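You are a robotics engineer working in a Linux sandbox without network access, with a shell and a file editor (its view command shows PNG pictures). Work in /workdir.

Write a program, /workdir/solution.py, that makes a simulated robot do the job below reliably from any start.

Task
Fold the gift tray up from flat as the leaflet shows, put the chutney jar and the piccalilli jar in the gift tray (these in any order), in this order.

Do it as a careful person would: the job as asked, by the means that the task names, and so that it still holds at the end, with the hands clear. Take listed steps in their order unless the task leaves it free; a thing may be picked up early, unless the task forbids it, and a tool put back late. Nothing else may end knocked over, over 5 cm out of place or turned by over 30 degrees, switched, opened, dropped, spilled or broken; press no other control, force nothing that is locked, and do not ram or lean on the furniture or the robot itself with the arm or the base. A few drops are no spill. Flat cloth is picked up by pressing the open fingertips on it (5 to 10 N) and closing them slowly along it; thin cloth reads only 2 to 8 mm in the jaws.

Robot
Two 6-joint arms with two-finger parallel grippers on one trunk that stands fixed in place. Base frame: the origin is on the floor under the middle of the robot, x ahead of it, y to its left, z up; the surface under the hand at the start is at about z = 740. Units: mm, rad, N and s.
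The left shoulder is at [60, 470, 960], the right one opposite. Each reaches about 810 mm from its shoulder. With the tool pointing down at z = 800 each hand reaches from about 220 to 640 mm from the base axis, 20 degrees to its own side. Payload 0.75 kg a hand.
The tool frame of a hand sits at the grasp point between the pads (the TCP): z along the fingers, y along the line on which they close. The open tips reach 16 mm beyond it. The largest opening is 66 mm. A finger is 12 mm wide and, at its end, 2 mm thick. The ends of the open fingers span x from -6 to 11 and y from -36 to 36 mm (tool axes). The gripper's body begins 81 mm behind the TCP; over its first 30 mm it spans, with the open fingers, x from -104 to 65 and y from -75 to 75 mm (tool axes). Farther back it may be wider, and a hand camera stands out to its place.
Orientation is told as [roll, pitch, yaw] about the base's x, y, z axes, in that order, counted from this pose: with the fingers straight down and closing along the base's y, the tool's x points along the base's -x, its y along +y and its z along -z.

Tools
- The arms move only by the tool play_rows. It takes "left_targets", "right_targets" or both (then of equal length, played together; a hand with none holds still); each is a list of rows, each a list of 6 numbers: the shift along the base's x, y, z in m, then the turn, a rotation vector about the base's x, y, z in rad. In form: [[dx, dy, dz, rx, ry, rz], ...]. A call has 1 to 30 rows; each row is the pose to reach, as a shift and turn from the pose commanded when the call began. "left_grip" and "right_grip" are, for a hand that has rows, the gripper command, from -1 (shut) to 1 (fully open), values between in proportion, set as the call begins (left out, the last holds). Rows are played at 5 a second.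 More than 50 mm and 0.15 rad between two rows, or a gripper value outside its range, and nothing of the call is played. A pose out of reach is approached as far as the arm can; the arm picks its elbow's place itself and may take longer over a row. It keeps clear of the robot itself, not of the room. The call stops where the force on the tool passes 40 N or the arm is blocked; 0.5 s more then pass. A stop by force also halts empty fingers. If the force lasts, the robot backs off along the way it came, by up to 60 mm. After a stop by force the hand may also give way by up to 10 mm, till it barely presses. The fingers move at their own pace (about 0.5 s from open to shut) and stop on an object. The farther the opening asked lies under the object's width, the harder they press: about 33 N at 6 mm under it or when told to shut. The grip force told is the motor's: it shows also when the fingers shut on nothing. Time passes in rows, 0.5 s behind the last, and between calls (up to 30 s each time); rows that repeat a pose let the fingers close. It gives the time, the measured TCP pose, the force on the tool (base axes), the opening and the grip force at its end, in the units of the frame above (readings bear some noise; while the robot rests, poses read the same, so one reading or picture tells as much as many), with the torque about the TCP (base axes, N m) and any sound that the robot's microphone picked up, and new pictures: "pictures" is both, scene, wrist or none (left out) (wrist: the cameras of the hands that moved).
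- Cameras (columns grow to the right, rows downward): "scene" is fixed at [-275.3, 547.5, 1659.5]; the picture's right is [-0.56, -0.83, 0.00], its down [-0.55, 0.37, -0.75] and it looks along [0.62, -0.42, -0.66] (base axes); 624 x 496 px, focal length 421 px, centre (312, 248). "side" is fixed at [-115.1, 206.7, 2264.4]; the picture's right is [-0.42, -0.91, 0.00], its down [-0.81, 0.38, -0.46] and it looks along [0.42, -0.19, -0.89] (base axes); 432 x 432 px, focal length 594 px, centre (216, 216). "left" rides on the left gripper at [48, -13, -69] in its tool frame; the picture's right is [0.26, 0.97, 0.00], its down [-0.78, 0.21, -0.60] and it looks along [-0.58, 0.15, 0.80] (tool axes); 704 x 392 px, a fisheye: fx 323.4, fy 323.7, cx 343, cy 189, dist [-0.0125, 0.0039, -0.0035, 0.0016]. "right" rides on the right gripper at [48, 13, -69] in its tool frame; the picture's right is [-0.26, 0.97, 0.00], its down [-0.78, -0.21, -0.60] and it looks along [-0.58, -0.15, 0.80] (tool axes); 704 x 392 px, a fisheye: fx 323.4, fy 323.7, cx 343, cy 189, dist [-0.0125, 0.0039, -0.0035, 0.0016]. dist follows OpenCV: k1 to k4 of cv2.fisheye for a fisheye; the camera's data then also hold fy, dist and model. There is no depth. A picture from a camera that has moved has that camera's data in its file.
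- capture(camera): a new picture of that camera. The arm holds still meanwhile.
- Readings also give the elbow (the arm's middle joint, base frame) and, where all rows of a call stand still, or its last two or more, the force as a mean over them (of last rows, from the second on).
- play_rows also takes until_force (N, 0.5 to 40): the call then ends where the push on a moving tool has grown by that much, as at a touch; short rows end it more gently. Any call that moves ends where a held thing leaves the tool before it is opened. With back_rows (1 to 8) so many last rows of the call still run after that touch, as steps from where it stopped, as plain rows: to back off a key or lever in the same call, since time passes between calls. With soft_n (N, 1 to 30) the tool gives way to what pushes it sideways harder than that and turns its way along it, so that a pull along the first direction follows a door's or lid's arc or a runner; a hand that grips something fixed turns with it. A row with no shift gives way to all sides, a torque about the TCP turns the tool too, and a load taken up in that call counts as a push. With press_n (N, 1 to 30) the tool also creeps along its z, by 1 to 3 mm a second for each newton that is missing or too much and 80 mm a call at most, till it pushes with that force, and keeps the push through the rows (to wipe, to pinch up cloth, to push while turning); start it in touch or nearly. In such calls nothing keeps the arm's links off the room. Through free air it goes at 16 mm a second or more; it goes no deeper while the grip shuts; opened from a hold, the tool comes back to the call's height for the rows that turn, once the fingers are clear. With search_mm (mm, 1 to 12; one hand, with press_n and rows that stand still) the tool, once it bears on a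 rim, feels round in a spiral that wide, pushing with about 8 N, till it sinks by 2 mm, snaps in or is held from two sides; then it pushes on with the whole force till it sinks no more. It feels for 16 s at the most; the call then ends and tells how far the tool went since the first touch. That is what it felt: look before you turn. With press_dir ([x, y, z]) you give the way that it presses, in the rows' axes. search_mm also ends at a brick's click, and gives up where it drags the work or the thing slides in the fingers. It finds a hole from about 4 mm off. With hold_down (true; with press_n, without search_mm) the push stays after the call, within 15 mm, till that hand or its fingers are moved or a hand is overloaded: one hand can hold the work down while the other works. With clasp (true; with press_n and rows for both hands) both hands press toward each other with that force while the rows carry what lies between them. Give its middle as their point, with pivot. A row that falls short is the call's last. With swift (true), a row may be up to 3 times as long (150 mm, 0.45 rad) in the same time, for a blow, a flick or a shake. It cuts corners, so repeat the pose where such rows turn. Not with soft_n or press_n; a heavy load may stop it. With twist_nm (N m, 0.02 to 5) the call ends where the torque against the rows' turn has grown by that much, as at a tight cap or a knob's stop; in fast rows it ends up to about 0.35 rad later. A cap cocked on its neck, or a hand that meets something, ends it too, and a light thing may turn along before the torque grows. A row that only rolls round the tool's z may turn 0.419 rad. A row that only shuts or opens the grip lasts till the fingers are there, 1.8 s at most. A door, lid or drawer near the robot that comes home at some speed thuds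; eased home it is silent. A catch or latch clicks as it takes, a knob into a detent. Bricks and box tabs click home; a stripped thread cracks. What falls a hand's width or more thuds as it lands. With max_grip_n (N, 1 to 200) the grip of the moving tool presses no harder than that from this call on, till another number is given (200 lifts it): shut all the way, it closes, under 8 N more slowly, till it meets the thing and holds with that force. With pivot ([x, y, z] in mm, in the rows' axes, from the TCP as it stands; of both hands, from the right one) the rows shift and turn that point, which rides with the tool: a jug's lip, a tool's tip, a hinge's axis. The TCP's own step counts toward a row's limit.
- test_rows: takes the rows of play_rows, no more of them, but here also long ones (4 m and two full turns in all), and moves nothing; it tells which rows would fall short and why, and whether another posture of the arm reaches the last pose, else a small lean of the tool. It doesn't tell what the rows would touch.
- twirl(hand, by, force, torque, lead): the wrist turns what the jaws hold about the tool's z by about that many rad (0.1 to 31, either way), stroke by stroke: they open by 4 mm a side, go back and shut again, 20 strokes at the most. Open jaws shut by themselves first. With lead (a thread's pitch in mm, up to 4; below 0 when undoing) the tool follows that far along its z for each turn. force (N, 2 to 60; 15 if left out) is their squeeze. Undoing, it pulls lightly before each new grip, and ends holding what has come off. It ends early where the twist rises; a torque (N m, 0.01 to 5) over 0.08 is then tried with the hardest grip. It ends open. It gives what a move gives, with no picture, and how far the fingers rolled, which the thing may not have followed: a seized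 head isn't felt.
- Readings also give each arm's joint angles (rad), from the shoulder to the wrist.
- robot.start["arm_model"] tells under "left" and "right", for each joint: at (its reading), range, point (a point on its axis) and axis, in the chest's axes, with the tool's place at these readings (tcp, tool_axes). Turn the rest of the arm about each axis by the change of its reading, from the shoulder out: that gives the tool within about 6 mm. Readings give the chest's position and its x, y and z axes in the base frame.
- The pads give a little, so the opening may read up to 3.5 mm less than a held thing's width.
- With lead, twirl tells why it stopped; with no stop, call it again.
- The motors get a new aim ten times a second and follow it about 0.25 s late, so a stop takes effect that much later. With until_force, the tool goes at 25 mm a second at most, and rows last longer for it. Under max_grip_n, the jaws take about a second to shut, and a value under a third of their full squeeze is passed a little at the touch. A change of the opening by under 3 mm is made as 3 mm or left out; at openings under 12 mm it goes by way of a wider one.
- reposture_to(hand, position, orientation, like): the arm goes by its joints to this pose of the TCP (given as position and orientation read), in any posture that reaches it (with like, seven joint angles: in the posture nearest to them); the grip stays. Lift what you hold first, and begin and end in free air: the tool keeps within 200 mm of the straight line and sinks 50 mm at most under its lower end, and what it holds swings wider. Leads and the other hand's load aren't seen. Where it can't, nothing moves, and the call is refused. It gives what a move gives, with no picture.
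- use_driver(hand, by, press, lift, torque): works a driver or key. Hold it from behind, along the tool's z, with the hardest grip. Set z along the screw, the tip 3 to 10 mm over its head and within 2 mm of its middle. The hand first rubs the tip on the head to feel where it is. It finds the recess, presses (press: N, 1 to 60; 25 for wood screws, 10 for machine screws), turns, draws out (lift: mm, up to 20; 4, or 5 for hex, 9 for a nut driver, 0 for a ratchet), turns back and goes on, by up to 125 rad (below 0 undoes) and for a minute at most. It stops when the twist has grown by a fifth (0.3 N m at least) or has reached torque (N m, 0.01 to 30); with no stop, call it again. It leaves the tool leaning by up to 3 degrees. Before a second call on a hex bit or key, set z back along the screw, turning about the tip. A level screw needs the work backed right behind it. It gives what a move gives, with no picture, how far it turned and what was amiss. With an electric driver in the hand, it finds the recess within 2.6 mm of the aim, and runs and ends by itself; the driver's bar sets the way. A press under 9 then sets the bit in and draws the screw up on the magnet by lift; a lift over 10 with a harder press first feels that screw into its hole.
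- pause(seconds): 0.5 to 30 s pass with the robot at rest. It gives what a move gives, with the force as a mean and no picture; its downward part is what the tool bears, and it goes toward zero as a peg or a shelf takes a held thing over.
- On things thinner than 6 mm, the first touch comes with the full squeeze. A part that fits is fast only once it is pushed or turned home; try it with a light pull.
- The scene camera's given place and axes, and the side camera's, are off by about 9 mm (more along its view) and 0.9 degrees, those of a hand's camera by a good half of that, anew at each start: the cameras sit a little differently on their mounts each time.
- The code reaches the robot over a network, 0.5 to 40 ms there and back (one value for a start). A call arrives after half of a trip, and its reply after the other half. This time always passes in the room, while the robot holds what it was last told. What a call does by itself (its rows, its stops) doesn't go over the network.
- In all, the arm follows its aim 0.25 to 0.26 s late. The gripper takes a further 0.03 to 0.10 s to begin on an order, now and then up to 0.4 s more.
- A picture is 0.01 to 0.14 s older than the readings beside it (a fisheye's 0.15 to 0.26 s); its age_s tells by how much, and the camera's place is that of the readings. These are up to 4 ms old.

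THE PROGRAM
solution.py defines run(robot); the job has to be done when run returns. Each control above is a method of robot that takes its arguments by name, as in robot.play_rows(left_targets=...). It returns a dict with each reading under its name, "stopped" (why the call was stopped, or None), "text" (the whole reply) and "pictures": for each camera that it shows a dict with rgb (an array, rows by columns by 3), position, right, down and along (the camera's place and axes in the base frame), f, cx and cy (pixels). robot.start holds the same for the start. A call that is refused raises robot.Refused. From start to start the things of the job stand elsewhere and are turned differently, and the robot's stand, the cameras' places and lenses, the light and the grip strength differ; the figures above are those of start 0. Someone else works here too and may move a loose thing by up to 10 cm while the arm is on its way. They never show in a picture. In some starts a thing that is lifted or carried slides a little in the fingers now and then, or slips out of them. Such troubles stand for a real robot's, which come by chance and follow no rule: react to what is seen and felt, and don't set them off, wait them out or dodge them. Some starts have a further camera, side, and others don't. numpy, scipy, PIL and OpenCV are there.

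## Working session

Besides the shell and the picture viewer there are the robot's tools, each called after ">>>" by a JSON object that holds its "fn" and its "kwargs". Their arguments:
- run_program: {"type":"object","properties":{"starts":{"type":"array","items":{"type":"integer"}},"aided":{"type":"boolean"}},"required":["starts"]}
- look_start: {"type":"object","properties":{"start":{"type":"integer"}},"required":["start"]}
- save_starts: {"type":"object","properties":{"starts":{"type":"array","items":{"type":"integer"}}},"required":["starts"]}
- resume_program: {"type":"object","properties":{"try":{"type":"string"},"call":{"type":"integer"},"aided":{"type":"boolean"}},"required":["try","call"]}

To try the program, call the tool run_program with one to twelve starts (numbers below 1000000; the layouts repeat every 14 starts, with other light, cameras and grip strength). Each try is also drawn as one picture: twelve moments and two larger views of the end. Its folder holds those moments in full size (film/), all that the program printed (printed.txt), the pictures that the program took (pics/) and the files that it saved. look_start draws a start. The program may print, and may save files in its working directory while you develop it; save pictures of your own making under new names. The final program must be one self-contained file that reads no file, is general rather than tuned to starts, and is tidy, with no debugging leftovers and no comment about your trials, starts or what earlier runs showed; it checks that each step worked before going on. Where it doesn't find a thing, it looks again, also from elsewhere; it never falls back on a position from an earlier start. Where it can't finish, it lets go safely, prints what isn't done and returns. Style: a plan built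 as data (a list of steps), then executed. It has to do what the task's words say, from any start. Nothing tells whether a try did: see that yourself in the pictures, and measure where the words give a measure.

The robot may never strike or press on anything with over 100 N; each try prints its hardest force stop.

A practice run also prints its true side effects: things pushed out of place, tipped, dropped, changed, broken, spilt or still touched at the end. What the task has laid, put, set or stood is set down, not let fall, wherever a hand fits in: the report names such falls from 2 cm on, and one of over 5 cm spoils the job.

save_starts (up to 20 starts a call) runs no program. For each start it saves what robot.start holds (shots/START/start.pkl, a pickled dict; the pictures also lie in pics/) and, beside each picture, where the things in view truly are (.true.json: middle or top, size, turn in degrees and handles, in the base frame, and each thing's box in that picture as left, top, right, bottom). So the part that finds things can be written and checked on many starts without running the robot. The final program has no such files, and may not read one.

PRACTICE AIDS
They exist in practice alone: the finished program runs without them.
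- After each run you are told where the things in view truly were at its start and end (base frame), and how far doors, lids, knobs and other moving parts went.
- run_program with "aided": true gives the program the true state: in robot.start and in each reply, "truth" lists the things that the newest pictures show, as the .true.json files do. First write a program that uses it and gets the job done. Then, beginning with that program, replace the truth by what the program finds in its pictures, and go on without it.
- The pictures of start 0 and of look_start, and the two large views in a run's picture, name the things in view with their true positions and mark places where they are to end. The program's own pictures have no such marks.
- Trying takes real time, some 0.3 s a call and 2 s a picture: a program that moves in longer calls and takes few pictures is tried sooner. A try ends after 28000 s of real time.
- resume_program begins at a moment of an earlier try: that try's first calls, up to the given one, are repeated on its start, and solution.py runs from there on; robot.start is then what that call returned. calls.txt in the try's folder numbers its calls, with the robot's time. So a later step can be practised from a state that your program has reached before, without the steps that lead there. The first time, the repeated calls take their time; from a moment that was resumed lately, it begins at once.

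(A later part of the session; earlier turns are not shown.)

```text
truly, at the start (base frame, mm): gift tray middle [422.0, -53.0, 741.0], turned -137.0 degrees; chutney jar middle [514.0, 411.0, 762.0], turned -145.0 degrees; gift tray inside top [425.0, -56.0, 742.0], turned -137.0 degrees; piccalilli jar middle [378.0, -318.0, 762.0], turned 91.0 degrees; gift tray left front ear middle [446.0, 79.0, 741.0], turned to -0.0 degrees (shut 90.0, open 0.0); gift tray right wall top middle [319.0, -148.0, 741.0], turned to -0.0 degrees (shut 90.0, open 0.0); gift tray right outer wall middle [340.0, -129.0, 741.0], turned to 0.0 degrees (shut 90.0, open 0.0); gift tray right inner wall middle [299.0, -167.0, 741.0], turned to -0.0 degrees (shut 90.0, open 0.0); gift tray front wall middle [366.0, 7.0, 741.0], turned to -0.0 degrees (shut 90.0, open 0.0); gift tray right front ear middle [288.0, -67.0, 741.0], turned to -0.0 degrees (shut 90.0, open 0.0); gift tray right back ear middle [397.0, -185.0, 741.0], turned to -0.0 degrees (shut 90.0, open 0.0); gift tray left wall top middle [525.0, 42.0, 741.0], turned to -0.0 degrees (shut 90.0, open 0.0); gift tray left outer wall middle [504.0, 23.0, 741.0], turned to 0.0 degrees (shut 90.0, open 0.0); gift tray left inner wall middle [545.0, 61.0, 741.0], turned to -0.0 degrees (shut 90.0, open 0.0); gift tray back wall middle [478.0, -113.0, 741.0], turned to -0.0 degrees (shut 90.0, open 0.0); gift tray left back ear middle [556.0, -39.0, 741.0], turned to 0.0 degrees (shut 90.0, open 0.0)
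truly, at the end (base frame, mm): gift tray middle [371.0, -3.0, 741.0], turned 90.0 degrees; chutney jar middle [368.0, 29.0, 764.0], turned 132.0 degrees; gift tray inside top [367.0, -3.0, 742.0], turned 90.0 degrees; piccalilli jar middle [371.0, -30.0, 764.0], turned 171.0 degrees; gift tray left wall top middle [370.0, -87.0, 793.0], turned to 89.4 degrees (shut 90.0, open 0.0); gift tray right wall top middle [371.0, 81.0, 793.0], turned to 89.4 degrees (shut 90.0, open 0.0); gift tray left outer wall middle [370.0, -89.0, 767.0], turned to 89.5 degrees (shut 90.0, open 0.0); gift tray right outer wall middle [371.0, 83.0, 767.0], turned to 89.5 degrees (shut 90.0, open 0.0); gift tray left inner wall middle [370.0, -84.0, 767.0], turned to 90.7 degrees (shut 90.0, open 0.0); gift tray right inner wall middle [371.0, 79.0, 767.0], turned to 90.9 degrees (shut 90.0, open 0.0); gift tray left front ear middle [402.0, -87.0, 766.0], turned to 89.5 degrees (shut 90.0, open 0.0); gift tray left back ear middle [338.0, -86.0, 766.0], turned to 89.5 degrees (shut 90.0, open 0.0); gift tray right front ear middle [403.0, 81.0, 766.0], turned to 89.5 degrees (shut 90.0, open 0.0); gift tray front wall middle [427.0, -3.0, 767.0], turned to 89.3 degrees (shut 90.0, open 0.0); gift tray back wall middle [314.0, -3.0, 767.0], turned to 89.1 degrees (shut 90.0, open 0.0); leaflet middle [782.0, 105.0, 873.0], turned -90.0 degrees
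truly, parts that move: gift tray left front ear turns from 90 (shut) to 0 (open) degrees: -0 at the start, -22.7 to 155.7 on the way, 89.5 at the end; gift tray right wall top turns from 90 (shut) to 0 (open) degrees: -0 at the start, -0 to 101.9 on the way, 89.4 at the end; gift tray right outer wall turns from 90 (shut) to 0 (open) degrees: 0 at the start, -0.2 to 90.6 on the way, 89.5 at the end; gift tray right inner wall turns from 90 (shut) to 0 (open) degrees: -0 at the start, -0.5 to 107.5 on the way, 90.9 at the end; gift tray front wall turns from 90 (shut) to 0 (open) degrees: -0 at the start, -0.1 to 147 on the way, 89.3 at the end; gift tray right front ear turns from 90 (shut) to 0 (open) degrees: -0 at the start, -22.7 to 160.2 on the way, 89.5 at the end; gift tray right back ear turns from 90 (shut) to 0 (open) degrees: -0 at the start, -27.4 to 155.9 on the way, 89.5 at the end; gift tray left wall top turns from 90 (shut) to 0 (open) degrees: -0 at the start, -0.1 to 103.8 on the way, 89.4 at the end
find the flat tray
find the jars
clear the right jar out of the way
turn a long wall to the right hand
lift the edge of the long wall on the right
raise the long wall on the right
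turn a long wall to the left hand
lift the edge of the long wall on the left
lift the edge of the long wall on the left
raise the long wall on the left
turn the tray's ends to the hands
lift the edge of the flap on the right
lift the edge of the flap on the right
lift the edge of the flap on the left
fold in the ears on the right
fold in the ears on the left
square the long walls
lift the end on the right
lift the end on the left
roll over and lock the end on the right
roll over and lock the end on the left
put the left jar in the tray
put the right jar in the tray
The tray is folded and holds both jars.

start 177: the program ran to its end; ended at 539 s after 228 calls; force stops 0; side effects: none; picture: runs/065_start177/film.png
truly, at the start (base frame, mm): gift tray middle [444.0, -152.0, 741.0], turned 81.0 degrees; chutney jar middle [536.0, 233.0, 762.0], turned 99.0 degrees; gift tray inside top [440.0, -152.0, 742.0], turned 81.0 degrees; piccalilli jar middle [327.0, -512.0, 762.0], turned -21.0 degrees; gift tray left inner wall middle [419.0, -319.0, 741.0], turned to -0.0 degrees (shut 90.0, open 0.0); gift tray left wall top middle [423.0, -291.0, 741.0], turned to -0.0 degrees (shut 90.0, open 0.0); gift tray right back ear middle [381.0, -34.0, 741.0], turned to -0.0 degrees (shut 90.0, open 0.0); gift tray left outer wall middle [427.0, -263.0, 741.0], turned to 0.0 degrees (shut 90.0, open 0.0); gift tray left back ear middle [348.0, -247.0, 741.0], turned to 0.0 degrees (shut 90.0, open 0.0); gift tray left front ear middle [507.0, -271.0, 741.0], turned to -0.0 degrees (shut 90.0, open 0.0); gift tray back wall middle [363.0, -140.0, 741.0], turned to -0.0 degrees (shut 90.0, open 0.0); gift tray right wall top middle [466.0, -14.0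, 741.0], turned to -0.0 degrees (shut 90.0, open 0.0); gift tray right inner wall middle [470.0, 14.0, 741.0], turned to -0.0 degrees (shut 90.0, open 0.0); gift tray right outer wall middle [462.0, -42.0, 741.0], turned to 0.0 degrees (shut 90.0, open 0.0); gift tray front wall middle [526.0, -165.0, 741.0], turned to -0.0 degrees (shut 90.0, open 0.0); gift tray right front ear middle [540.0, -58.0, 741.0], turned to -0.0 degrees (shut 90.0, open 0.0)
truly, at the end (base frame, mm): gift tray middle [373.0, 3.0, 741.0], turned -91.0 degrees; chutney jar middle [370.0, 36.0, 764.0], turned 38.0 degrees; gift tray inside top [377.0, 3.0, 742.0], turned -91.0 degrees; piccalilli jar middle [373.0, -30.0, 764.0], turned 80.0 degrees; gift tray right wall top middle [373.0, -80.0, 793.0], turned to 89.2 degrees (shut 90.0, open 0.0); gift tray left wall top middle [374.0, 87.0, 793.0], turned to 89.0 degrees (shut 90.0, open 0.0); gift tray right outer wall middle [373.0, -83.0, 767.0], turned to 89.5 degrees (shut 90.0, open 0.0); gift tray left outer wall middle [374.0, 89.0, 767.0], turned to 89.5 degrees (shut 90.0, open 0.0); gift tray right inner wall middle [373.0, -78.0, 767.0], turned to 90.8 degrees (shut 90.0, open 0.0); gift tray left inner wall middle [374.0, 85.0, 767.0], turned to 91.4 degrees (shut 90.0, open 0.0); gift tray right back ear middle [404.0, -81.0, 766.0], turned to 89.5 degrees (shut 90.0, open 0.0); gift tray right front ear middle [341.0, -80.0, 766.0], turned to 89.5 degrees (shut 90.0, open 0.0); gift tray left front ear middle [342.0, 87.0, 766.0], turned to 89.5 degrees (shut 90.0, open 0.0); gift tray left back ear middle [406.0, 87.0, 766.0], turned to 89.5 degrees (shut 90.0, open 0.0); gift tray back wall middle [430.0, 3.0, 767.0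], turned to 89.3 degrees (shut 90.0, open 0.0); gift tray front wall middle [317.0, 4.0, 767.0], turned to 89.3 degrees (shut 90.0, open 0.0)
truly, parts that move: gift tray left inner wall turns from 90 (shut) to 0 (open) degrees: -0 at the start, -0.5 to 107.4 on the way, 91.4 at the end; gift tray left wall top turns from 90 (shut) to 0 (open) degrees: -0 at the start, -0 to 103.5 on the way, 89 at the end; gift tray right back ear turns from 90 (shut) to 0 (open) degrees: -0 at the start, -23.1 to 157.1 on the way, 89.5 at the end; gift tray left outer wall turns from 90 (shut) to 0 (open) degrees: 0 at the start, -0.2 to 90.6 on the way, 89.5 at the end; gift tray left back ear turns from 90 (shut) to 0 (open) degrees: 0 at the start, -23.1 to 157.9 on the way, 89.5 at the end; gift tray left front ear turns from 90 (shut) to 0 (open) degrees: -0 at the start, -23.2 to 158.8 on the way, 89.5 at the end; gift tray back wall turns from 90 (shut) to 0 (open) degrees: -0 at the start, -0 to 147.2 on the way, 89.3 at the end; gift tray right wall top turns from 90 (shut) to 0 (open) degrees: -0 at the start, -0 to 103.9 on the way, 89.2 at the end
find the flat tray
find the jars
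turn a long wall to the right hand
turn a long wall to the right hand
lift the edge of the long wall on the right
raise the long wall on the right
turn a long wall to the left hand
lift the edge of the long wall on the left
raise the long wall on the left
turn the tray's ends to the hands
lift the edge of the flap on the right
lift the edge of the flap on the left
fold in the ears on the right
fold in the ears on the left
square the long walls
lift the end on the right
lift the end on the left
roll over and lock the end on the right
roll over and lock the end on the left
put the left jar in the tray
put the right jar in the tray
The tray is folded and holds both jars.

start 178: the program ran to its end; ended at 646 s after 290 calls; force stops 0; side effects: none; picture: runs/065_start178/film.png
truly, at the start (base frame, mm): gift tray middle [372.0, -108.0, 741.0], turned -106.0 degrees; chutney jar middle [372.0, 233.0, 762.0], turned 124.0 degrees; gift tray inside top [376.0, -109.0, 742.0], turned -106.0 degrees; piccalilli jar middle [422.0, -309.0, 762.0], turned -175.0 degrees; gift tray left front ear middle [324.0, 17.0, 741.0], turned to -0.0 degrees (shut 90.0, open 0.0); gift tray right back ear middle [420.0, -234.0, 741.0], turned to -0.0 degrees (shut 90.0, open 0.0); gift tray left wall top middle [410.0, 27.0, 741.0], turned to -0.0 degrees (shut 90.0, open 0.0); gift tray left inner wall middle [417.0, 54.0, 741.0], turned to -0.0 degrees (shut 90.0, open 0.0); gift tray left outer wall middle [402.0, 0.0, 741.0], turned to 0.0 degrees (shut 90.0, open 0.0); gift tray right wall top middle [334.0, -243.0, 741.0], turned to -0.0 degrees (shut 90.0, open 0.0); gift tray right inner wall middle [326.0, -270.0, 741.0], turned to -0.0 degrees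 (shut 90.0, open 0.0); gift tray right outer wall middle [342.0, -216.0, 741.0], turned to 0.0 degrees (shut 90.0, open 0.0); gift tray front wall middle [293.0, -86.0, 741.0], turned to -0.0 degrees (shut 90.0, open 0.0); gift tray back wall middle [451.0, -131.0, 741.0], turned to -0.0 degrees (shut 90.0, open 0.0); gift tray left back ear middle [478.0, -26.0, 741.0], turned to 0.0 degrees (shut 90.0, open 0.0); gift tray right front ear middle [265.0, -190.0, 741.0], turned to -0.0 degrees (shut 90.0, open 0.0)
truly, at the end (base frame, mm): gift tray middle [374.0, -2.0, 741.0], turned 89.0 degrees; chutney jar middle [375.0, 30.0, 764.0], turned 42.0 degrees; gift tray inside top [370.0, -2.0, 742.0], turned 89.0 degrees; piccalilli jar middle [371.0, -39.0, 764.0], turned -93.0 degrees; gift tray left wall top middle [373.0, -86.0, 793.0], turned to 90.5 degrees (shut 90.0, open 0.0); gift tray right wall top middle [375.0, 82.0, 793.0], turned to 90.7 degrees (shut 90.0, open 0.0); gift tray left outer wall middle [373.0, -88.0, 767.0], turned to 89.5 degrees (shut 90.0, open 0.0); gift tray right outer wall middle [375.0, 84.0, 767.0], turned to 89.5 degrees (shut 90.0, open 0.0); gift tray left inner wall middle [373.0, -83.0, 767.0], turned to 89.6 degrees (shut 90.0, open 0.0); gift tray right inner wall middle [375.0, 79.0, 767.0], turned to 89.7 degrees (shut 90.0, open 0.0); gift tray left front ear middle [404.0, -86.0, 766.0], turned to 89.5 degrees (shut 90.0, open 0.0); gift tray right back ear middle [344.0, 82.0, 766.0], turned to 89.5 degrees (shut 90.0, open 0.0); gift tray left back ear middle [341.0, -85.0, 766.0], turned to 89.5 degrees (shut 90.0, open 0.0); gift tray right front ear middle [407.0, 81.0, 766.0], turned to 89.5 degrees (shut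 90.0, open 0.0); gift tray back wall middle [318.0, -1.0, 767.0], turned to 89.3 degrees (shut 90.0, open 0.0); gift tray front wall middle [430.0, -3.0, 767.0], turned to 89.3 degrees (shut 90.0, open 0.0)
truly, parts that move: gift tray left front ear turns from 90 (shut) to 0 (open) degrees: -0 at the start, -27.8 to 158.1 on the way, 89.5 at the end; gift tray right back ear turns from 90 (shut) to 0 (open) degrees: -0 at the start, -27.7 to 160 on the way, 89.5 at the end; gift tray left wall top turns from 90 (shut) to 0 (open) degrees: -0 at the start, -0 to 103.8 on the way, 90.5 at the end; gift tray left inner wall turns from 90 (shut) to 0 (open) degrees: -0 at the start, -0.7 to 105.5 on the way, 89.6 at the end; gift tray left outer wall turns from 90 (shut) to 0 (open) degrees: 0 at the start, -0.2 to 90.6 on the way, 89.5 at the end; gift tray right wall top turns from 90 (shut) to 0 (open) degrees: -0 at the start, -0 to 103.4 on the way, 90.7 at the end; gift tray right inner wall turns from 90 (shut) to 0 (open) degrees: -0 at the start, -0.3 to 107.2 on the way, 89.7 at the end; gift tray right outer wall turns from 90 (shut) to 0 (open) degrees: 0 at the start, -0.2 to 90.6 on the way, 89.5 at the end
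find the flat tray
find the jars
clear the left jar out of the way
  the jar is no longer under the hand
clear the left jar out of the way
clear the right jar out of the way
turn a long wall to the right hand
turn a long wall to the right hand
lift the edge of the long wall on the right
lift the edge of the long wall on the right
lift the edge of the long wall on the right
raise the long wall on the right
turn a long wall to the left hand
lift the edge of the long wall on the left
lift the edge of the long wall on the left
lift the edge of the long wall on the left
raise the long wall on the left
turn the tray's ends to the hands
lift the edge of the flap on the right
lift the edge of the flap on the left
fold in the ears on the right
fold in the ears on the left
square the long walls
lift the end on the right
lift the end on the left
roll over and lock the end on the right
roll over and lock the end on the left
put the left jar in the tray
put the right jar in the tray
The tray is folded and holds both jars.

start 179: the program ran to its end; ended at 561 s after 236 calls; force stops 0; side effects: none; picture: runs/065_start179/film.png
truly, at the start (base frame, mm): gift tray middle [401.0, -32.0, 741.0], turned 16.0 degrees; chutney jar middle [456.0, 213.0, 762.0], turned 161.0 degrees; gift tray inside top [400.0, -28.0, 742.0], turned 16.0 degrees; piccalilli jar middle [236.0, -280.0, 762.0], turned -87.0 degrees; gift tray left front ear middle [320.0, -139.0, 741.0], turned to -0.0 degrees (shut 90.0, open 0.0); gift tray front wall middle [424.0, -111.0, 741.0], turned to -0.0 degrees (shut 90.0, open 0.0); gift tray left outer wall middle [294.0, -63.0, 741.0], turned to 0.0 degrees (shut 90.0, open 0.0); gift tray left wall top middle [267.0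, -71.0, 741.0], turned to -0.0 degrees (shut 90.0, open 0.0); gift tray back wall middle [379.0, 47.0, 741.0], turned to -0.0 degrees (shut 90.0, open 0.0); gift tray left inner wall middle [240.0, -78.0, 741.0], turned to -0.0 degrees (shut 90.0, open 0.0); gift tray left back ear middle [276.0, 16.0, 741.0], turned to 0.0 degrees (shut 90.0, open 0.0); gift tray right front ear middle [527.0, -79.0, 741.0], turned to -0.0 degrees (shut 90.0, open 0.0); gift tray right back ear middle [483.0, 76.0, 741.0], turned to -0.0 degrees (shut 90.0, open 0.0); gift tray right outer wall middle [509.0, -1.0, 741.0], turned to 0.0 degrees (shut 90.0, open 0.0); gift tray right wall top middle [536.0, 7.0, 741.0], turned to -0.0 degrees (shut 90.0, open 0.0); gift tray right inner wall middle [563.0, 15.0, 741.0], turned to -0.0 degrees (shut 90.0, open 0.0)
truly, at the end (base frame, mm): gift tray middle [376.0, 0.0, 741.0], turned -92.0 degrees; chutney jar middle [375.0, 36.0, 764.0], turned 78.0 degrees; gift tray inside top [380.0, 0.0, 742.0], turned -92.0 degrees; piccalilli jar middle [372.0, -38.0, 764.0], turned 180.0 degrees; gift tray right wall top middle [374.0, -84.0, 793.0], turned to 89.6 degrees (shut 90.0, open 0.0); gift tray left wall top middle [379.0, 83.0, 793.0], turned to 90.1 degrees (shut 90.0, open 0.0); gift tray right outer wall middle [374.0, -86.0, 767.0], turned to 89.5 degrees (shut 90.0, open 0.0); gift tray left outer wall middle [379.0, 86.0, 767.0], turned to 89.5 degrees (shut 90.0, open 0.0); gift tray right inner wall middle [374.0, -82.0, 767.0], turned to 90.5 degrees (shut 90.0, open 0.0); gift tray left inner wall middle [378.0, 81.0, 767.0], turned to 90.3 degrees (shut 90.0, open 0.0); gift tray right back ear middle [406.0, -85.0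, 766.0], turned to 89.5 degrees (shut 90.0, open 0.0); gift tray left front ear middle [347.0, 84.0, 766.0], turned to 89.5 degrees (shut 90.0, open 0.0); gift tray right front ear middle [342.0, -83.0, 766.0], turned to 89.5 degrees (shut 90.0, open 0.0); gift tray left back ear middle [410.0, 82.0, 766.0], turned to 89.5 degrees (shut 90.0, open 0.0); gift tray front wall middle [320.0, 1.0, 767.0], turned to 89.0 degrees (shut 90.0, open 0.0); gift tray back wall middle [432.0, -2.0, 767.0], turned to 89.4 degrees (shut 90.0, open 0.0)
truly, parts that move: gift tray left front ear turns from 90 (shut) to 0 (open) degrees: -0 at the start, -18.8 to 157.7 on the way, 89.5 at the end; gift tray front wall turns from 90 (shut) to 0 (open) degrees: -0 at the start, -0.1 to 145.8 on the way, 89 at the end; gift tray left outer wall turns from 90 (shut) to 0 (open) degrees: 0 at the start, -0.2 to 90.6 on the way, 89.5 at the end; gift tray left wall top turns from 90 (shut) to 0 (open) degrees: -0 at the start, -0 to 103.1 on the way, 90.1 at the end; gift tray back wall turns from 90 (shut) to 0 (open) degrees: -0 at the start, -0.1 to 147.2 on the way, 89.4 at the end; gift tray left inner wall turns from 90 (shut) to 0 (open) degrees: -0 at the start, -0.4 to 106.4 on the way, 90.3 at the end; gift tray left back ear turns from 90 (shut) to 0 (open) degrees: 0 at the start, -23.3 to 157 on the way, 89.5 at the end; gift tray right front ear turns from 90 (shut) to 0 (open) degrees: -0 at the start, -18.8 to 156.5 on the way, 89.5 at the end
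find the flat tray
find the jars
clear the left jar out of the way
turn a long wall to the right hand
lift the edge of the long wall on the right
raise the long wall on the right
turn a long wall to the left hand
lift the edge of the long wall on the left
raise the long wall on the left
turn the tray's ends to the hands
lift the edge of the flap on the right
lift the edge of the flap on the left
fold in the ears on the right
fold in the ears on the left
square the long walls
lift the end on the right
lift the end on the left
roll over and lock the end on the right
roll over and lock the end on the left
put the left jar in the tray
put the right jar in the tray
The tray is folded and holds both jars.

start 180: the program ran to its end; ended at 600 s after 263 calls; force stops 0; side effects: none; picture: runs/065_start180/film.png
truly, at the start (base frame, mm): gift tray middle [429.0, -76.0, 741.0], turned 133.0 degrees; chutney jar middle [446.0, 249.0, 762.0], turned 146.0 degrees; gift tray inside top [426.0, -78.0, 742.0], turned 133.0 degrees; piccalilli jar middle [391.0, -287.0, 762.0], turned -11.0 degrees; gift tray left back ear middle [443.0, -209.0, 741.0], turned to 0.0 degrees (shut 90.0, open 0.0); gift tray right inner wall middle [314.0, 47.0, 741.0], turned to -0.0 degrees (shut 90.0, open 0.0); gift tray right wall top middle [333.0, 27.0, 741.0], turned to -0.0 degrees (shut 90.0, open 0.0); gift tray right front ear middle [414.0, 58.0, 741.0], turned to -0.0 degrees (shut 90.0, open 0.0); gift tray back wall middle [369.0, -132.0, 741.0], turned to -0.0 degrees (shut 90.0, open 0.0); gift tray right outer wall middle [352.0, 6.0, 741.0], turned to 0.0 degrees (shut 90.0, open 0.0); gift tray left outer wall middle [505.0, -158.0, 741.0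], turned to 0.0 degrees (shut 90.0, open 0.0); gift tray left wall top middle [524.0, -178.0, 741.0], turned to -0.0 degrees (shut 90.0, open 0.0); gift tray left inner wall middle [543.0, -199.0, 741.0], turned to -0.0 degrees (shut 90.0, open 0.0); gift tray right back ear middle [296.0, -52.0, 741.0], turned to -0.0 degrees (shut 90.0, open 0.0); gift tray front wall middle [489.0, -20.0, 741.0], turned to -0.0 degrees (shut 90.0, open 0.0); gift tray left front ear middle [561.0, -100.0, 741.0], turned to -0.0 degrees (shut 90.0, open 0.0)
truly, at the end (base frame, mm): gift tray middle [381.0, -8.0, 741.0], turned 91.0 degrees; chutney jar middle [378.0, 27.0, 764.0], turned 64.0 degrees; gift tray inside top [377.0, -8.0, 742.0], turned 91.0 degrees; piccalilli jar middle [379.0, -44.0, 764.0], turned 67.0 degrees; gift tray left wall top middle [381.0, -91.0, 793.0], turned to 89.1 degrees (shut 90.0, open 0.0); gift tray right wall top middle [380.0, 76.0, 793.0], turned to 88.6 degrees (shut 90.0, open 0.0); gift tray left outer wall middle [381.0, -94.0, 767.0], turned to 89.5 degrees (shut 90.0, open 0.0); gift tray left inner wall middle [381.0, -89.0, 767.0], turned to 91.0 degrees (shut 90.0, open 0.0); gift tray left back ear middle [350.0, -92.0, 765.0], turned to 89.5 degrees (shut 90.0, open 0.0); gift tray left front ear middle [413.0, -91.0, 766.0], turned to 89.5 degrees (shut 90.0, open 0.0); gift tray right outer wall middle [380.0, 78.0, 767.0], turned to 89.5 degrees (shut 90.0, open 0.0); gift tray right inner wall middle [380.0, 74.0, 767.0], turned to 91.8 degrees (shut 90.0, open 0.0); gift tray right back ear middle [348.0, 76.0, 765.0], turned to 89.5 degrees (shut 90.0, open 0.0); gift tray right front ear middle [412.0, 76.0, 766.0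], turned to 89.5 degrees (shut 90.0, open 0.0); gift tray back wall middle [324.0, -8.0, 767.0], turned to 89.8 degrees (shut 90.0, open 0.0); gift tray front wall middle [437.0, -7.0, 767.0], turned to 89.5 degrees (shut 90.0, open 0.0)
truly, parts that move: gift tray left back ear turns from 90 (shut) to 0 (open) degrees: 0 at the start, -29.9 to 159.3 on the way, 89.5 at the end; gift tray right inner wall turns from 90 (shut) to 0 (open) degrees: -0 at the start, -0 to 108.1 on the way, 91.8 at the end; gift tray right wall top turns from 90 (shut) to 0 (open) degrees: -0 at the start, -0 to 103.6 on the way, 88.6 at the end; gift tray right front ear turns from 90 (shut) to 0 (open) degrees: -0 at the start, -27.7 to 158.1 on the way, 89.5 at the end; gift tray back wall turns from 90 (shut) to 0 (open) degrees: -0 at the start, -0.1 to 150.4 on the way, 89.8 at the end; gift tray right outer wall turns from 90 (shut) to 0 (open) degrees: 0 at the start, -0.2 to 90.6 on the way, 89.5 at the end; gift tray left outer wall turns from 90 (shut) to 0 (open) degrees: 0 at the start, -0.2 to 90.6 on the way, 89.5 at the end; gift tray left wall top turns from 90 (shut) to 0 (open) degrees: -0 at the start, -0 to 101.8 on the way, 89.1 at the end
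find the flat tray
find the jars
clear the left jar out of the way
clear the right jar out of the way
turn a long wall to the right hand
turn a long wall to the right hand
turn a long wall to the right hand
lift the edge of the long wall on the right
raise the long wall on the right
turn a long wall to the left hand
lift the edge of the long wall on the left
raise the long wall on the left
turn the tray's ends to the hands
lift the edge of the flap on the right
lift the edge of the flap on the left
lift the edge of the flap on the left
fold in the ears on the right
fold in the ears on the left
square the long walls
lift the end on the right
lift the end on the left
roll over and lock the end on the right
roll over and lock the end on the left
put the left jar in the tray
put the right jar in the tray
The tray is folded and holds both jars.

start 181: the program ran to its end; ended at 557 s after 239 calls; force stops 0; side effects: none; picture: runs/065_start181/film.png
truly, at the start (base frame, mm): gift tray middle [499.0, 17.0, 741.0], turned -71.0 degrees; chutney jar middle [514.0, 251.0, 762.0], turned -79.0 degrees; gift tray inside top [503.0, 18.0, 742.0], turned -71.0 degrees; piccalilli jar middle [313.0, -286.0, 762.0], turned -16.0 degrees; gift tray left inner wall middle [445.0, 176.0, 741.0], turned to -0.0 degrees (shut 90.0, open 0.0); gift tray left wall top middle [454.0, 150.0, 741.0], turned to -0.0 degrees (shut 90.0, open 0.0); gift tray left front ear middle [388.0, 94.0, 741.0], turned to -0.0 degrees (shut 90.0, open 0.0); gift tray left outer wall middle [463.0, 123.0, 741.0], turned to 0.0 degrees (shut 90.0, open 0.0); gift tray left back ear middle [541.0, 145.0, 741.0], turned to 0.0 degrees (shut 90.0, open 0.0); gift tray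 right front ear middle [458.0, -111.0, 741.0], turned to -0.0 degrees (shut 90.0, open 0.0); gift tray front wall middle [421.0, -9.0, 741.0], turned to -0.0 degrees (shut 90.0, open 0.0); gift tray right outer wall middle [535.0, -89.0, 741.0], turned to 0.0 degrees (shut 90.0, open 0.0); gift tray right wall top middle [544.0, -116.0, 741.0], turned to -0.0 degrees (shut 90.0, open 0.0); gift tray back wall middle [577.0, 43.0, 741.0], turned to -0.0 degrees (shut 90.0, open 0.0); gift tray right inner wall middle [553.0, -142.0, 741.0], turned to -0.0 degrees (shut 90.0, open 0.0); gift tray right back ear middle [610.0, -59.0, 741.0], turned to -0.0 degrees (shut 90.0, open 0.0)
truly, at the end (base frame, mm): gift tray middle [385.0, -4.0, 741.0], turned 90.0 degrees; chutney jar middle [383.0, 33.0, 764.0], turned -163.0 degrees; gift tray inside top [381.0, -4.0, 742.0], turned 90.0 degrees; piccalilli jar middle [380.0, -39.0, 764.0], turned 36.0 degrees; gift tray left wall top middle [385.0, -87.0, 793.0], turned to 90.3 degrees (shut 90.0, open 0.0); gift tray right wall top middle [385.0, 80.0, 793.0], turned to 89.6 degrees (shut 90.0, open 0.0); gift tray left outer wall middle [385.0, -90.0, 767.0], turned to 89.5 degrees (shut 90.0, open 0.0); gift tray right outer wall middle [385.0, 83.0, 767.0], turned to 89.5 degrees (shut 90.0, open 0.0); gift tray left inner wall middle [385.0, -85.0, 767.0], turned to 89.8 degrees (shut 90.0, open 0.0); gift tray left back ear middle [353.0, -87.0, 765.0], turned to 89.5 degrees (shut 90.0, open 0.0); gift tray right inner wall middle [385.0, 78.0, 767.0], turned to 90.8 degrees (shut 90.0, open 0.0); gift tray right back ear middle [353.0, 80.0, 765.0], turned to 89.5 degrees (shut 90.0, open 0.0); gift tray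 left front ear middle [417.0, -87.0, 766.0], turned to 89.5 degrees (shut 90.0, open 0.0); gift tray right front ear middle [417.0, 80.0, 766.0], turned to 89.5 degrees (shut 90.0, open 0.0); gift tray back wall middle [329.0, -3.0, 767.0], turned to 90.0 degrees (shut 90.0, open 0.0); gift tray front wall middle [441.0, -4.0, 767.0], turned to 89.4 degrees (shut 90.0, open 0.0)
truly, parts that move: gift tray left inner wall turns from 90 (shut) to 0 (open) degrees: -0 at the start, -0.2 to 107.5 on the way, 89.8 at the end; gift tray left wall top turns from 90 (shut) to 0 (open) degrees: -0 at the start, -0 to 103.2 on the way, 90.3 at the end; gift tray left front ear turns from 90 (shut) to 0 (open) degrees: -0 at the start, -27.8 to 155.7 on the way, 89.5 at the end; gift tray left outer wall turns from 90 (shut) to 0 (open) degrees: 0 at the start, -0.2 to 90.6 on the way, 89.5 at the end; gift tray left back ear turns from 90 (shut) to 0 (open) degrees: 0 at the start, -37.3 to 164.6 on the way, 89.5 at the end; gift tray right front ear turns from 90 (shut) to 0 (open) degrees: -0 at the start, -27.8 to 154.3 on the way, 89.5 at the end; gift tray front wall turns from 90 (shut) to 0 (open) degrees: -0 at the start, -0 to 148.9 on the way, 89.4 at the end; gift tray right outer wall turns from 90 (shut) to 0 (open) degrees: 0 at the start, -0.2 to 90.6 on the way, 89.5 at the end
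find the flat tray
find the jars
clear the left jar out of the way
turn a long wall to the right hand
turn a long wall to the right hand
lift the edge of the long wall on the right
raise the long wall on the right
turn a long wall to the left hand
lift the edge of the long wall on the left
raise the long wall on the left
turn the tray's ends to the hands
lift the edge of the flap on the right
lift the edge of the flap on the left
fold in the ears on the right
fold in the ears on the left
square the long walls
lift the end on the right
lift the end on the left
roll over and lock the end on the right
roll over and lock the end on the left
put the left jar in the tray
put the right jar in the tray
The tray is folded and holds both jars.

start 182: the program ran to its end; ended at 594 s after 252 calls; force stops 0; side effects: none; picture: runs/065_start182/film.png
truly, at the start (base frame, mm): gift tray middle [451.0, -65.0, 741.0], turned 98.0 degrees; chutney jar middle [680.0, 243.0, 762.0], turned 179.0 degrees; gift tray inside top [447.0, -65.0, 742.0], turned 98.0 degrees; piccalilli jar middle [333.0, -403.0, 762.0], turned -117.0 degrees; gift tray left back ear middle [385.0, -182.0, 741.0], turned to 0.0 degrees (shut 90.0, open 0.0); gift tray left inner wall middle [473.0, -232.0, 741.0], turned to -0.0 degrees (shut 90.0, open 0.0); gift tray left wall top middle [469.0, -204.0, 741.0], turned to -0.0 degrees (shut 90.0, open 0.0); gift tray left outer wall middle [466.0, -176.0, 741.0], turned to 0.0 degrees (shut 90.0, open 0.0); gift tray back wall middle [370.0, -76.0, 741.0], turned to -0.0 degrees (shut 90.0, open 0.0); gift tray left front ear middle [545.0, -161.0, 741.0], turned to -0.0 degrees (shut 90.0, open 0.0); gift tray front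 wall middle [532.0, -54.0, 741.0], turned to -0.0 degrees (shut 90.0, open 0.0); gift tray right back ear middle [357.0, 32.0, 741.0], turned to -0.0 degrees (shut 90.0, open 0.0)
truly, at the end (base frame, mm): gift tray middle [381.0, 2.0, 741.0], turned -88.0 degrees; chutney jar middle [379.0, 37.0, 764.0], turned 97.0 degrees; gift tray inside top [385.0, 2.0, 742.0], turned -88.0 degrees; piccalilli jar middle [382.0, -36.0, 764.0], turned -40.0 degrees; gift tray right wall top middle [384.0, -82.0, 793.0], turned to 89.3 degrees (shut 90.0, open 0.0); gift tray left wall top middle [379.0, 85.0, 793.0], turned to 89.5 degrees (shut 90.0, open 0.0); gift tray right outer wall middle [384.0, -84.0, 767.0], turned to 89.5 degrees (shut 90.0, open 0.0); gift tray right inner wall middle [384.0, -80.0, 767.0], turned to 90.8 degrees (shut 90.0, open 0.0); gift tray right front ear middle [352.0, -83.0, 766.0], turned to 89.5 degrees (shut 90.0, open 0.0); gift tray left outer wall middle [378.0, 88.0, 767.0], turned to 89.5 degrees (shut 90.0, open 0.0); gift tray right back ear middle [416.0, -81.0, 765.0], turned to 89.5 degrees (shut 90.0, open 0.0); gift tray left inner wall middle [379.0, 83.0, 767.0], turned to 90.9 degrees (shut 90.0, open 0.0); gift tray left front ear middle [347.0, 84.0, 766.0], turned to 89.5 degrees (shut 90.0, open 0.0); gift tray left back ear middle [410.0, 86.0, 765.0], turned to 89.5 degrees (shut 90.0, open 0.0); gift tray front wall middle [325.0, 0.0, 767.0], turned to 89.3 degrees (shut 90.0, open 0.0); gift tray back wall middle [437.0, 3.0, 767.0], turned to 89.8 degrees (shut 90.0, open 0.0)
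truly, parts that move: gift tray left back ear turns from 90 (shut) to 0 (open) degrees: 0 at the start, -27.7 to 159.5 on the way, 89.5 at the end; gift tray left inner wall turns from 90 (shut) to 0 (open) degrees: -0 at the start, -0.3 to 106.3 on the way, 90.9 at the end; gift tray left wall top turns from 90 (shut) to 0 (open) degrees: -0 at the start, -0 to 103.2 on the way, 89.5 at the end; gift tray left outer wall turns from 90 (shut) to 0 (open) degrees: 0 at the start, -0.2 to 90.6 on the way, 89.5 at the end; gift tray back wall turns from 90 (shut) to 0 (open) degrees: -0 at the start, -0.1 to 149.6 on the way, 89.8 at the end; gift tray left front ear turns from 90 (shut) to 0 (open) degrees: -0 at the start, -24 to 153.9 on the way, 89.5 at the end; gift tray front wall turns from 90 (shut) to 0 (open) degrees: -0 at the start, -0 to 147.5 on the way, 89.3 at the end; gift tray right back ear turns from 90 (shut) to 0 (open) degrees: -0 at the start, -27.7 to 158.5 on the way, 89.5 at the end
find the flat tray
find the jars
clear the left jar out of the way
turn a long wall to the right hand
turn a long wall to the right hand
lift the edge of the long wall on the right
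lift the edge of the long wall on the right
lift the edge of the long wall on the right
raise the long wall on the right
turn a long wall to the left hand
lift the edge of the long wall on the left
raise the long wall on the left
turn the tray's ends to the hands
lift the edge of the flap on the right
lift the edge of the flap on the left
fold in the ears on the right
fold in the ears on the left
square the long walls
lift the end on the right
lift the end on the left
roll over and lock the end on the right
roll over and lock the end on the left
put the left jar in the tray
put the right jar in the tray
The tray is folded and holds both jars.

start 183: the program ran to its end; ended at 641 s after 296 calls; force stops 0; side effects: none; picture: runs/065_start183/film.png
truly, at the start (base frame, mm): gift tray middle [417.0, 4.0, 741.0], turned -123.0 degrees; chutney jar middle [358.0, 240.0, 762.0], turned -173.0 degrees; gift tray inside top [421.0, 2.0, 742.0], turned -123.0 degrees; piccalilli jar middle [450.0, -316.0, 762.0], turned 27.0 degrees; gift tray right inner wall middle [326.0, -137.0, 741.0], turned to -0.0 degrees (shut 90.0, open 0.0); gift tray right wall top middle [341.0, -114.0, 741.0], turned to -0.0 degrees (shut 90.0, open 0.0); gift tray right outer wall middle [356.0, -90.0, 741.0], turned to 0.0 degrees (shut 90.0, open 0.0); gift tray right back ear middle [426.0, -130.0, 741.0], turned to -0.0 degrees (shut 90.0, open 0.0); gift tray right front ear middle [291.0, -43.0, 741.0], turned to -0.0 degrees (shut 90.0, open 0.0); gift tray left front ear middle [409.0, 138.0, 741.0], turned to -0.0 degrees (shut 90.0, open 0.0); gift tray front wall middle [348.0, 49.0, 741.0], turned to -0.0 degrees (shut 90.0, open 0.0); gift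 tray back wall middle [486.0, -41.0, 741.0], turned to -0.0 degrees (shut 90.0, open 0.0); gift tray left outer wall middle [478.0, 98.0, 741.0], turned to 0.0 degrees (shut 90.0, open 0.0); gift tray left wall top middle [494.0, 121.0, 741.0], turned to -0.0 degrees (shut 90.0, open 0.0); gift tray left inner wall middle [509.0, 145.0, 741.0], turned to -0.0 degrees (shut 90.0, open 0.0); gift tray left back ear middle [544.0, 50.0, 741.0], turned to 0.0 degrees (shut 90.0, open 0.0)
truly, at the end (base frame, mm): gift tray middle [377.0, -2.0, 741.0], turned 90.0 degrees; chutney jar middle [375.0, 34.0, 764.0], turned 104.0 degrees; gift tray inside top [373.0, -2.0, 742.0], turned 90.0 degrees; piccalilli jar middle [374.0, -35.0, 764.0], turned 109.0 degrees; gift tray left wall top middle [377.0, -86.0, 793.0], turned to 88.4 degrees (shut 90.0, open 0.0); gift tray right wall top middle [377.0, 82.0, 793.0], turned to 89.2 degrees (shut 90.0, open 0.0); gift tray left outer wall middle [377.0, -88.0, 767.0], turned to 89.5 degrees (shut 90.0, open 0.0); gift tray left inner wall middle [377.0, -83.0, 768.0], turned to 91.7 degrees (shut 90.0, open 0.0); gift tray right outer wall middle [377.0, 84.0, 767.0], turned to 89.5 degrees (shut 90.0, open 0.0); gift tray left front ear middle [409.0, -86.0, 766.0], turned to 89.5 degrees (shut 90.0, open 0.0); gift tray right inner wall middle [377.0, 79.0, 767.0], turned to 91.2 degrees (shut 90.0, open 0.0); gift tray left back ear middle [345.0, -86.0, 765.0], turned to 89.5 degrees (shut 90.0, open 0.0); gift tray right front ear middle [409.0, 81.0, 766.0], turned to 89.5 degrees (shut 90.0, open 0.0); gift tray right back ear middle [346.0, 82.0, 765.0], turned to 89.5 degrees (shut 90.0, open 0.0); gift tray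 front wall middle [433.0, -2.0, 767.0], turned to 89.4 degrees (shut 90.0, open 0.0); gift tray back wall middle [321.0, -2.0, 767.0], turned to 90.4 degrees (shut 90.0, open 0.0)
truly, parts that move: gift tray right inner wall turns from 90 (shut) to 0 (open) degrees: -0 at the start, -0.5 to 107.3 on the way, 91.2 at the end; gift tray right wall top turns from 90 (shut) to 0 (open) degrees: -0 at the start, -0 to 103.7 on the way, 89.2 at the end; gift tray right outer wall turns from 90 (shut) to 0 (open) degrees: 0 at the start, -0.2 to 90.6 on the way, 89.5 at the end; gift tray right back ear turns from 90 (shut) to 0 (open) degrees: -0 at the start, -33.9 to 157.9 on the way, 89.5 at the end; gift tray right front ear turns from 90 (shut) to 0 (open) degrees: -0 at the start, -26.7 to 156.7 on the way, 89.5 at the end; gift tray left front ear turns from 90 (shut) to 0 (open) degrees: -0 at the start, -26.7 to 157.4 on the way, 89.5 at the end; gift tray front wall turns from 90 (shut) to 0 (open) degrees: -0 at the start, -0 to 148.4 on the way, 89.4 at the end; gift tray back wall turns from 90 (shut) to 0 (open) degrees: -0 at the start, -0 to 151.2 on the way, 90.4 at the end
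find the flat tray
find the jars
clear the left jar out of the way
  the jar is no longer under the hand
clear the left jar out of the way
  the jar is no longer under the hand
clear the left jar out of the way
  the jar is no longer under the hand
clear the left jar out of the way
  the jar is no longer under the hand
clear the left jar out of the way
clear the right jar out of the way
turn a long wall to the right hand
turn a long wall to the right hand
lift the edge of the long wall on the right
raise the long wall on the right
turn a long wall to the left hand
lift the edge of the long wall on the left
raise the long wall on the left
turn the tray's ends to the hands
lift the edge of the flap on the right
lift the edge of the flap on the right
lift the edge of the flap on the left
lift the edge of the flap on the left
fold in the ears on the right
fold in the ears on the left
square the long walls
lift the end on the right
lift the end on the left
roll over and lock the end on the right
roll over and lock the end on the left
put the left jar in the tray
put the right jar in the tray
The tray is folded and holds both jars.

start 184: the program ran to its end; ended at 668 s after 293 calls; force stops 0; side effects: none; picture: runs/065_start184/film.png
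truly, at the start (base frame, mm): gift tray middle [474.0, 33.0, 741.0], turned 91.0 degrees; chutney jar middle [283.0, 237.0, 762.0], turned -19.0 degrees; gift tray inside top [470.0, 33.0, 742.0], turned 91.0 degrees; piccalilli jar middle [439.0, -322.0, 762.0], turned -104.0 degrees; gift tray right back ear middle [391.0, 139.0, 741.0], turned to -0.0 degrees (shut 90.0, open 0.0); gift tray right wall top middle [471.0, 174.0, 741.0], turned to -0.0 degrees (shut 90.0, open 0.0); gift tray right outer wall middle [471.0, 145.0, 741.0], turned to 0.0 degrees (shut 90.0, open 0.0); gift tray right inner wall middle [470.0, 201.0, 741.0], turned to -0.0 degrees (shut 90.0, open 0.0); gift tray back wall middle [392.0, 32.0, 741.0], turned to -0.0 degrees (shut 90.0, open 0.0); gift tray right front ear middle [552.0, 143.0, 741.0], turned to -0.0 degrees (shut 90.0, open 0.0); gift tray left back ear middle [395.0, -76.0, 741.0], turned to 0.0 degrees (shut 90.0, open 0.0); gift tray front wall middle [556.0, 35.0, 741.0], turned to -0.0 degrees (shut 90.0, open 0.0); gift tray left wall top middle [477.0, -107.0, 741.0], turned to -0.0 degrees (shut 90.0, open 0.0); gift tray left inner wall middle [477.0, -135.0, 741.0], turned to -0.0 degrees (shut 90.0, open 0.0); gift tray left outer wall middle [476.0, -79.0, 741.0], turned to 0.0 degrees (shut 90.0, open 0.0); gift tray left front ear middle [556.0, -73.0, 741.0], turned to -0.0 degrees (shut 90.0, open 0.0)
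truly, at the end (base frame, mm): gift tray middle [381.0, -1.0, 741.0], turned -90.0 degrees; chutney jar middle [383.0, 35.0, 764.0], turned -101.0 degrees; gift tray inside top [385.0, -1.0, 742.0], turned -90.0 degrees; piccalilli jar middle [381.0, -34.0, 764.0], turned -23.0 degrees; gift tray right wall top middle [381.0, -85.0, 793.0], turned to 89.8 degrees (shut 90.0, open 0.0); gift tray left wall top middle [382.0, 82.0, 793.0], turned to 89.0 degrees (shut 90.0, open 0.0); gift tray right outer wall middle [381.0, -88.0, 767.0], turned to 89.5 degrees (shut 90.0, open 0.0); gift tray right inner wall middle [381.0, -83.0, 767.0], turned to 90.3 degrees (shut 90.0, open 0.0); gift tray left outer wall middle [382.0, 85.0, 767.0], turned to 89.5 degrees (shut 90.0, open 0.0); gift tray right front ear middle [349.0, -85.0, 766.0], turned to 89.5 degrees (shut 90.0, open 0.0); gift tray right back ear middle [413.0, -85.0, 766.0], turned to 89.5 degrees (shut 90.0, open 0.0); gift tray left inner wall middle [382.0, 80.0, 767.0], turned to 91.5 degrees (shut 90.0, open 0.0); gift tray left front ear middle [350.0, 82.0, 766.0], turned to 89.5 degrees (shut 90.0, open 0.0); gift tray left back ear middle [413.0, 82.0, 766.0], turned to 89.5 degrees (shut 90.0, open 0.0); gift tray front wall middle [325.0, -1.0, 767.0], turned to 89.3 degrees (shut 90.0, open 0.0); gift tray back wall middle [438.0, -2.0, 767.0], turned to 89.3 degrees (shut 90.0, open 0.0)
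truly, parts that move: gift tray right back ear turns from 90 (shut) to 0 (open) degrees: -0 at the start, -22.4 to 155 on the way, 89.5 at the end; gift tray right wall top turns from 90 (shut) to 0 (open) degrees: -0 at the start, -0 to 103.7 on the way, 89.8 at the end; gift tray right outer wall turns from 90 (shut) to 0 (open) degrees: 0 at the start, -0.2 to 90.5 on the way, 89.5 at the end; gift tray right inner wall turns from 90 (shut) to 0 (open) degrees: -0 at the start, -0.8 to 104 on the way, 90.3 at the end; gift tray back wall turns from 90 (shut) to 0 (open) degrees: -0 at the start, -0.1 to 146.9 on the way, 89.3 at the end; gift tray right front ear turns from 90 (shut) to 0 (open) degrees: -0 at the start, -20.1 to 154.9 on the way, 89.5 at the end; gift tray left back ear turns from 90 (shut) to 0 (open) degrees: 0 at the start, -22.4 to 157.3 on the way, 89.5 at the end; gift tray front wall turns from 90 (shut) to 0 (open) degrees: -0 at the start, -0 to 146.1 on the way, 89.3 at the end
find the flat tray
find the jars
clear the left jar out of the way
clear the right jar out of the way
turn a long wall to the right hand
turn a long wall to the right hand
lift the edge of the long wall on the right
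lift the edge of the long wall on the right
lift the edge of the long wall on the right
lift the edge of the long wall on the right
lift the edge of the long wall on the right
raise the long wall on the right
turn a long wall to the left hand
lift the edge of the long wall on the left
lift the edge of the long wall on the left
lift the edge of the long wall on the left
raise the long wall on the left
turn the tray's ends to the hands
lift the edge of the flap on the right
lift the edge of the flap on the left
fold in the ears on the right
fold in the ears on the left
square the long walls
lift the end on the right
lift the end on the left
roll over and lock the end on the right
roll over and lock the end on the left
put the left jar in the tray
put the right jar in the tray
The tray is folded and holds both jars.

start 185: the program ran to its end; ended at 561 s after 239 calls; force stops 0; side effects: none; picture: runs/065_start185/film.png
truly, at the start (base frame, mm): gift tray middle [434.0, 49.0, 741.0], turned 111.0 degrees; chutney jar middle [289.0, 323.0, 762.0], turned 83.0 degrees; gift tray inside top [430.0, 48.0, 742.0], turned 111.0 degrees; piccalilli jar middle [427.0, -315.0, 762.0], turned -78.0 degrees; gift tray back wall middle [357.0, 20.0, 741.0], turned to -0.0 degrees (shut 90.0, open 0.0); gift tray left back ear middle [397.0, -80.0, 741.0], turned to 0.0 degrees (shut 90.0, open 0.0); gift tray right inner wall middle [374.0, 206.0, 741.0], turned to -0.0 degrees (shut 90.0, open 0.0); gift tray right wall top middle [384.0, 180.0, 741.0], turned to -0.0 degrees (shut 90.0, open 0.0); gift tray right back ear middle [320.0, 121.0, 741.0], turned to -0.0 degrees (shut 90.0, open 0.0); gift tray right outer wall middle [394.0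, 154.0, 741.0], turned to 0.0 degrees (shut 90.0, open 0.0); gift tray left outer wall middle [473.0, -56.0, 741.0], turned to 0.0 degrees (shut 90.0, open 0.0); gift tray left wall top middle [484.0, -82.0, 741.0], turned to -0.0 degrees (shut 90.0, open 0.0); gift tray right front ear middle [471.0, 178.0, 741.0], turned to -0.0 degrees (shut 90.0, open 0.0); gift tray left inner wall middle [493.0, -108.0, 741.0], turned to -0.0 degrees (shut 90.0, open 0.0); gift tray front wall middle [510.0, 78.0, 741.0], turned to -0.0 degrees (shut 90.0, open 0.0); gift tray left front ear middle [547.0, -23.0, 741.0], turned to -0.0 degrees (shut 90.0, open 0.0)
truly, at the end (base frame, mm): gift tray middle [380.0, -6.0, 741.0], turned -90.0 degrees; chutney jar middle [378.0, 25.0, 764.0], turned 26.0 degrees; gift tray inside top [384.0, -6.0, 742.0], turned -90.0 degrees; piccalilli jar middle [380.0, -39.0, 764.0], turned 5.0 degrees; gift tray right wall top middle [380.0, -89.0, 793.0], turned to 90.4 degrees (shut 90.0, open 0.0); gift tray left wall top middle [379.0, 78.0, 793.0], turned to 90.6 degrees (shut 90.0, open 0.0); gift tray right outer wall middle [380.0, -92.0, 767.0], turned to 89.5 degrees (shut 90.0, open 0.0); gift tray right inner wall middle [380.0, -87.0, 767.0], turned to 89.6 degrees (shut 90.0, open 0.0); gift tray left outer wall middle [379.0, 80.0, 767.0], turned to 89.5 degrees (shut 90.0, open 0.0); gift tray right back ear middle [412.0, -89.0, 765.0], turned to 89.5 degrees (shut 90.0, open 0.0); gift tray left inner wall middle [379.0, 76.0, 767.0], turned to 89.8 degrees (shut 90.0, open 0.0); gift tray left front ear middle [347.0, 78.0, 766.0], turned to 89.5 degrees (shut 90.0, open 0.0); gift tray left back ear middle [410.0,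 78.0, 765.0], turned to 89.5 degrees (shut 90.0, open 0.0); gift tray front wall middle [323.0, -6.0, 767.0], turned to 89.6 degrees (shut 90.0, open 0.0); gift tray back wall middle [436.0, -5.0, 767.0], turned to 90.0 degrees (shut 90.0, open 0.0)
truly, parts that move: gift tray back wall turns from 90 (shut) to 0 (open) degrees: -0 at the start, -0 to 150.5 on the way, 90 at the end; gift tray left back ear turns from 90 (shut) to 0 (open) degrees: 0 at the start, -30.1 to 159 on the way, 89.5 at the end; gift tray right inner wall turns from 90 (shut) to 0 (open) degrees: -0 at the start, -0.8 to 107.2 on the way, 89.6 at the end; gift tray right wall top turns from 90 (shut) to 0 (open) degrees: -0 at the start, -0 to 100.5 on the way, 90.4 at the end; gift tray right back ear turns from 90 (shut) to 0 (open) degrees: -0 at the start, -30.1 to 155.7 on the way, 89.5 at the end; gift tray right outer wall turns from 90 (shut) to 0 (open) degrees: 0 at the start, -0.2 to 90.6 on the way, 89.5 at the end; gift tray left outer wall turns from 90 (shut) to 0 (open) degrees: 0 at the start, -0.2 to 90.6 on the way, 89.5 at the end; gift tray left wall top turns from 90 (shut) to 0 (open) degrees: -0 at the start, -0 to 103.4 on the way, 90.6 at the end
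find the flat tray
find the jars
clear the right jar out of the way
turn a long wall to the right hand
turn a long wall to the right hand
lift the edge of the long wall on the right
raise the long wall on the right
turn a long wall to the left hand
lift the edge of the long wall on the left
raise the long wall on the left
turn the tray's ends to the hands
lift the edge of the flap on the right
lift the edge of the flap on the left
fold in the ears on the right
fold in the ears on the left
square the long walls
lift the end on the right
lift the end on the left
roll over and lock the end on the right
roll over and lock the end on the left
put the left jar in the tray
put the right jar in the tray
The tray is folded and holds both jars.
```

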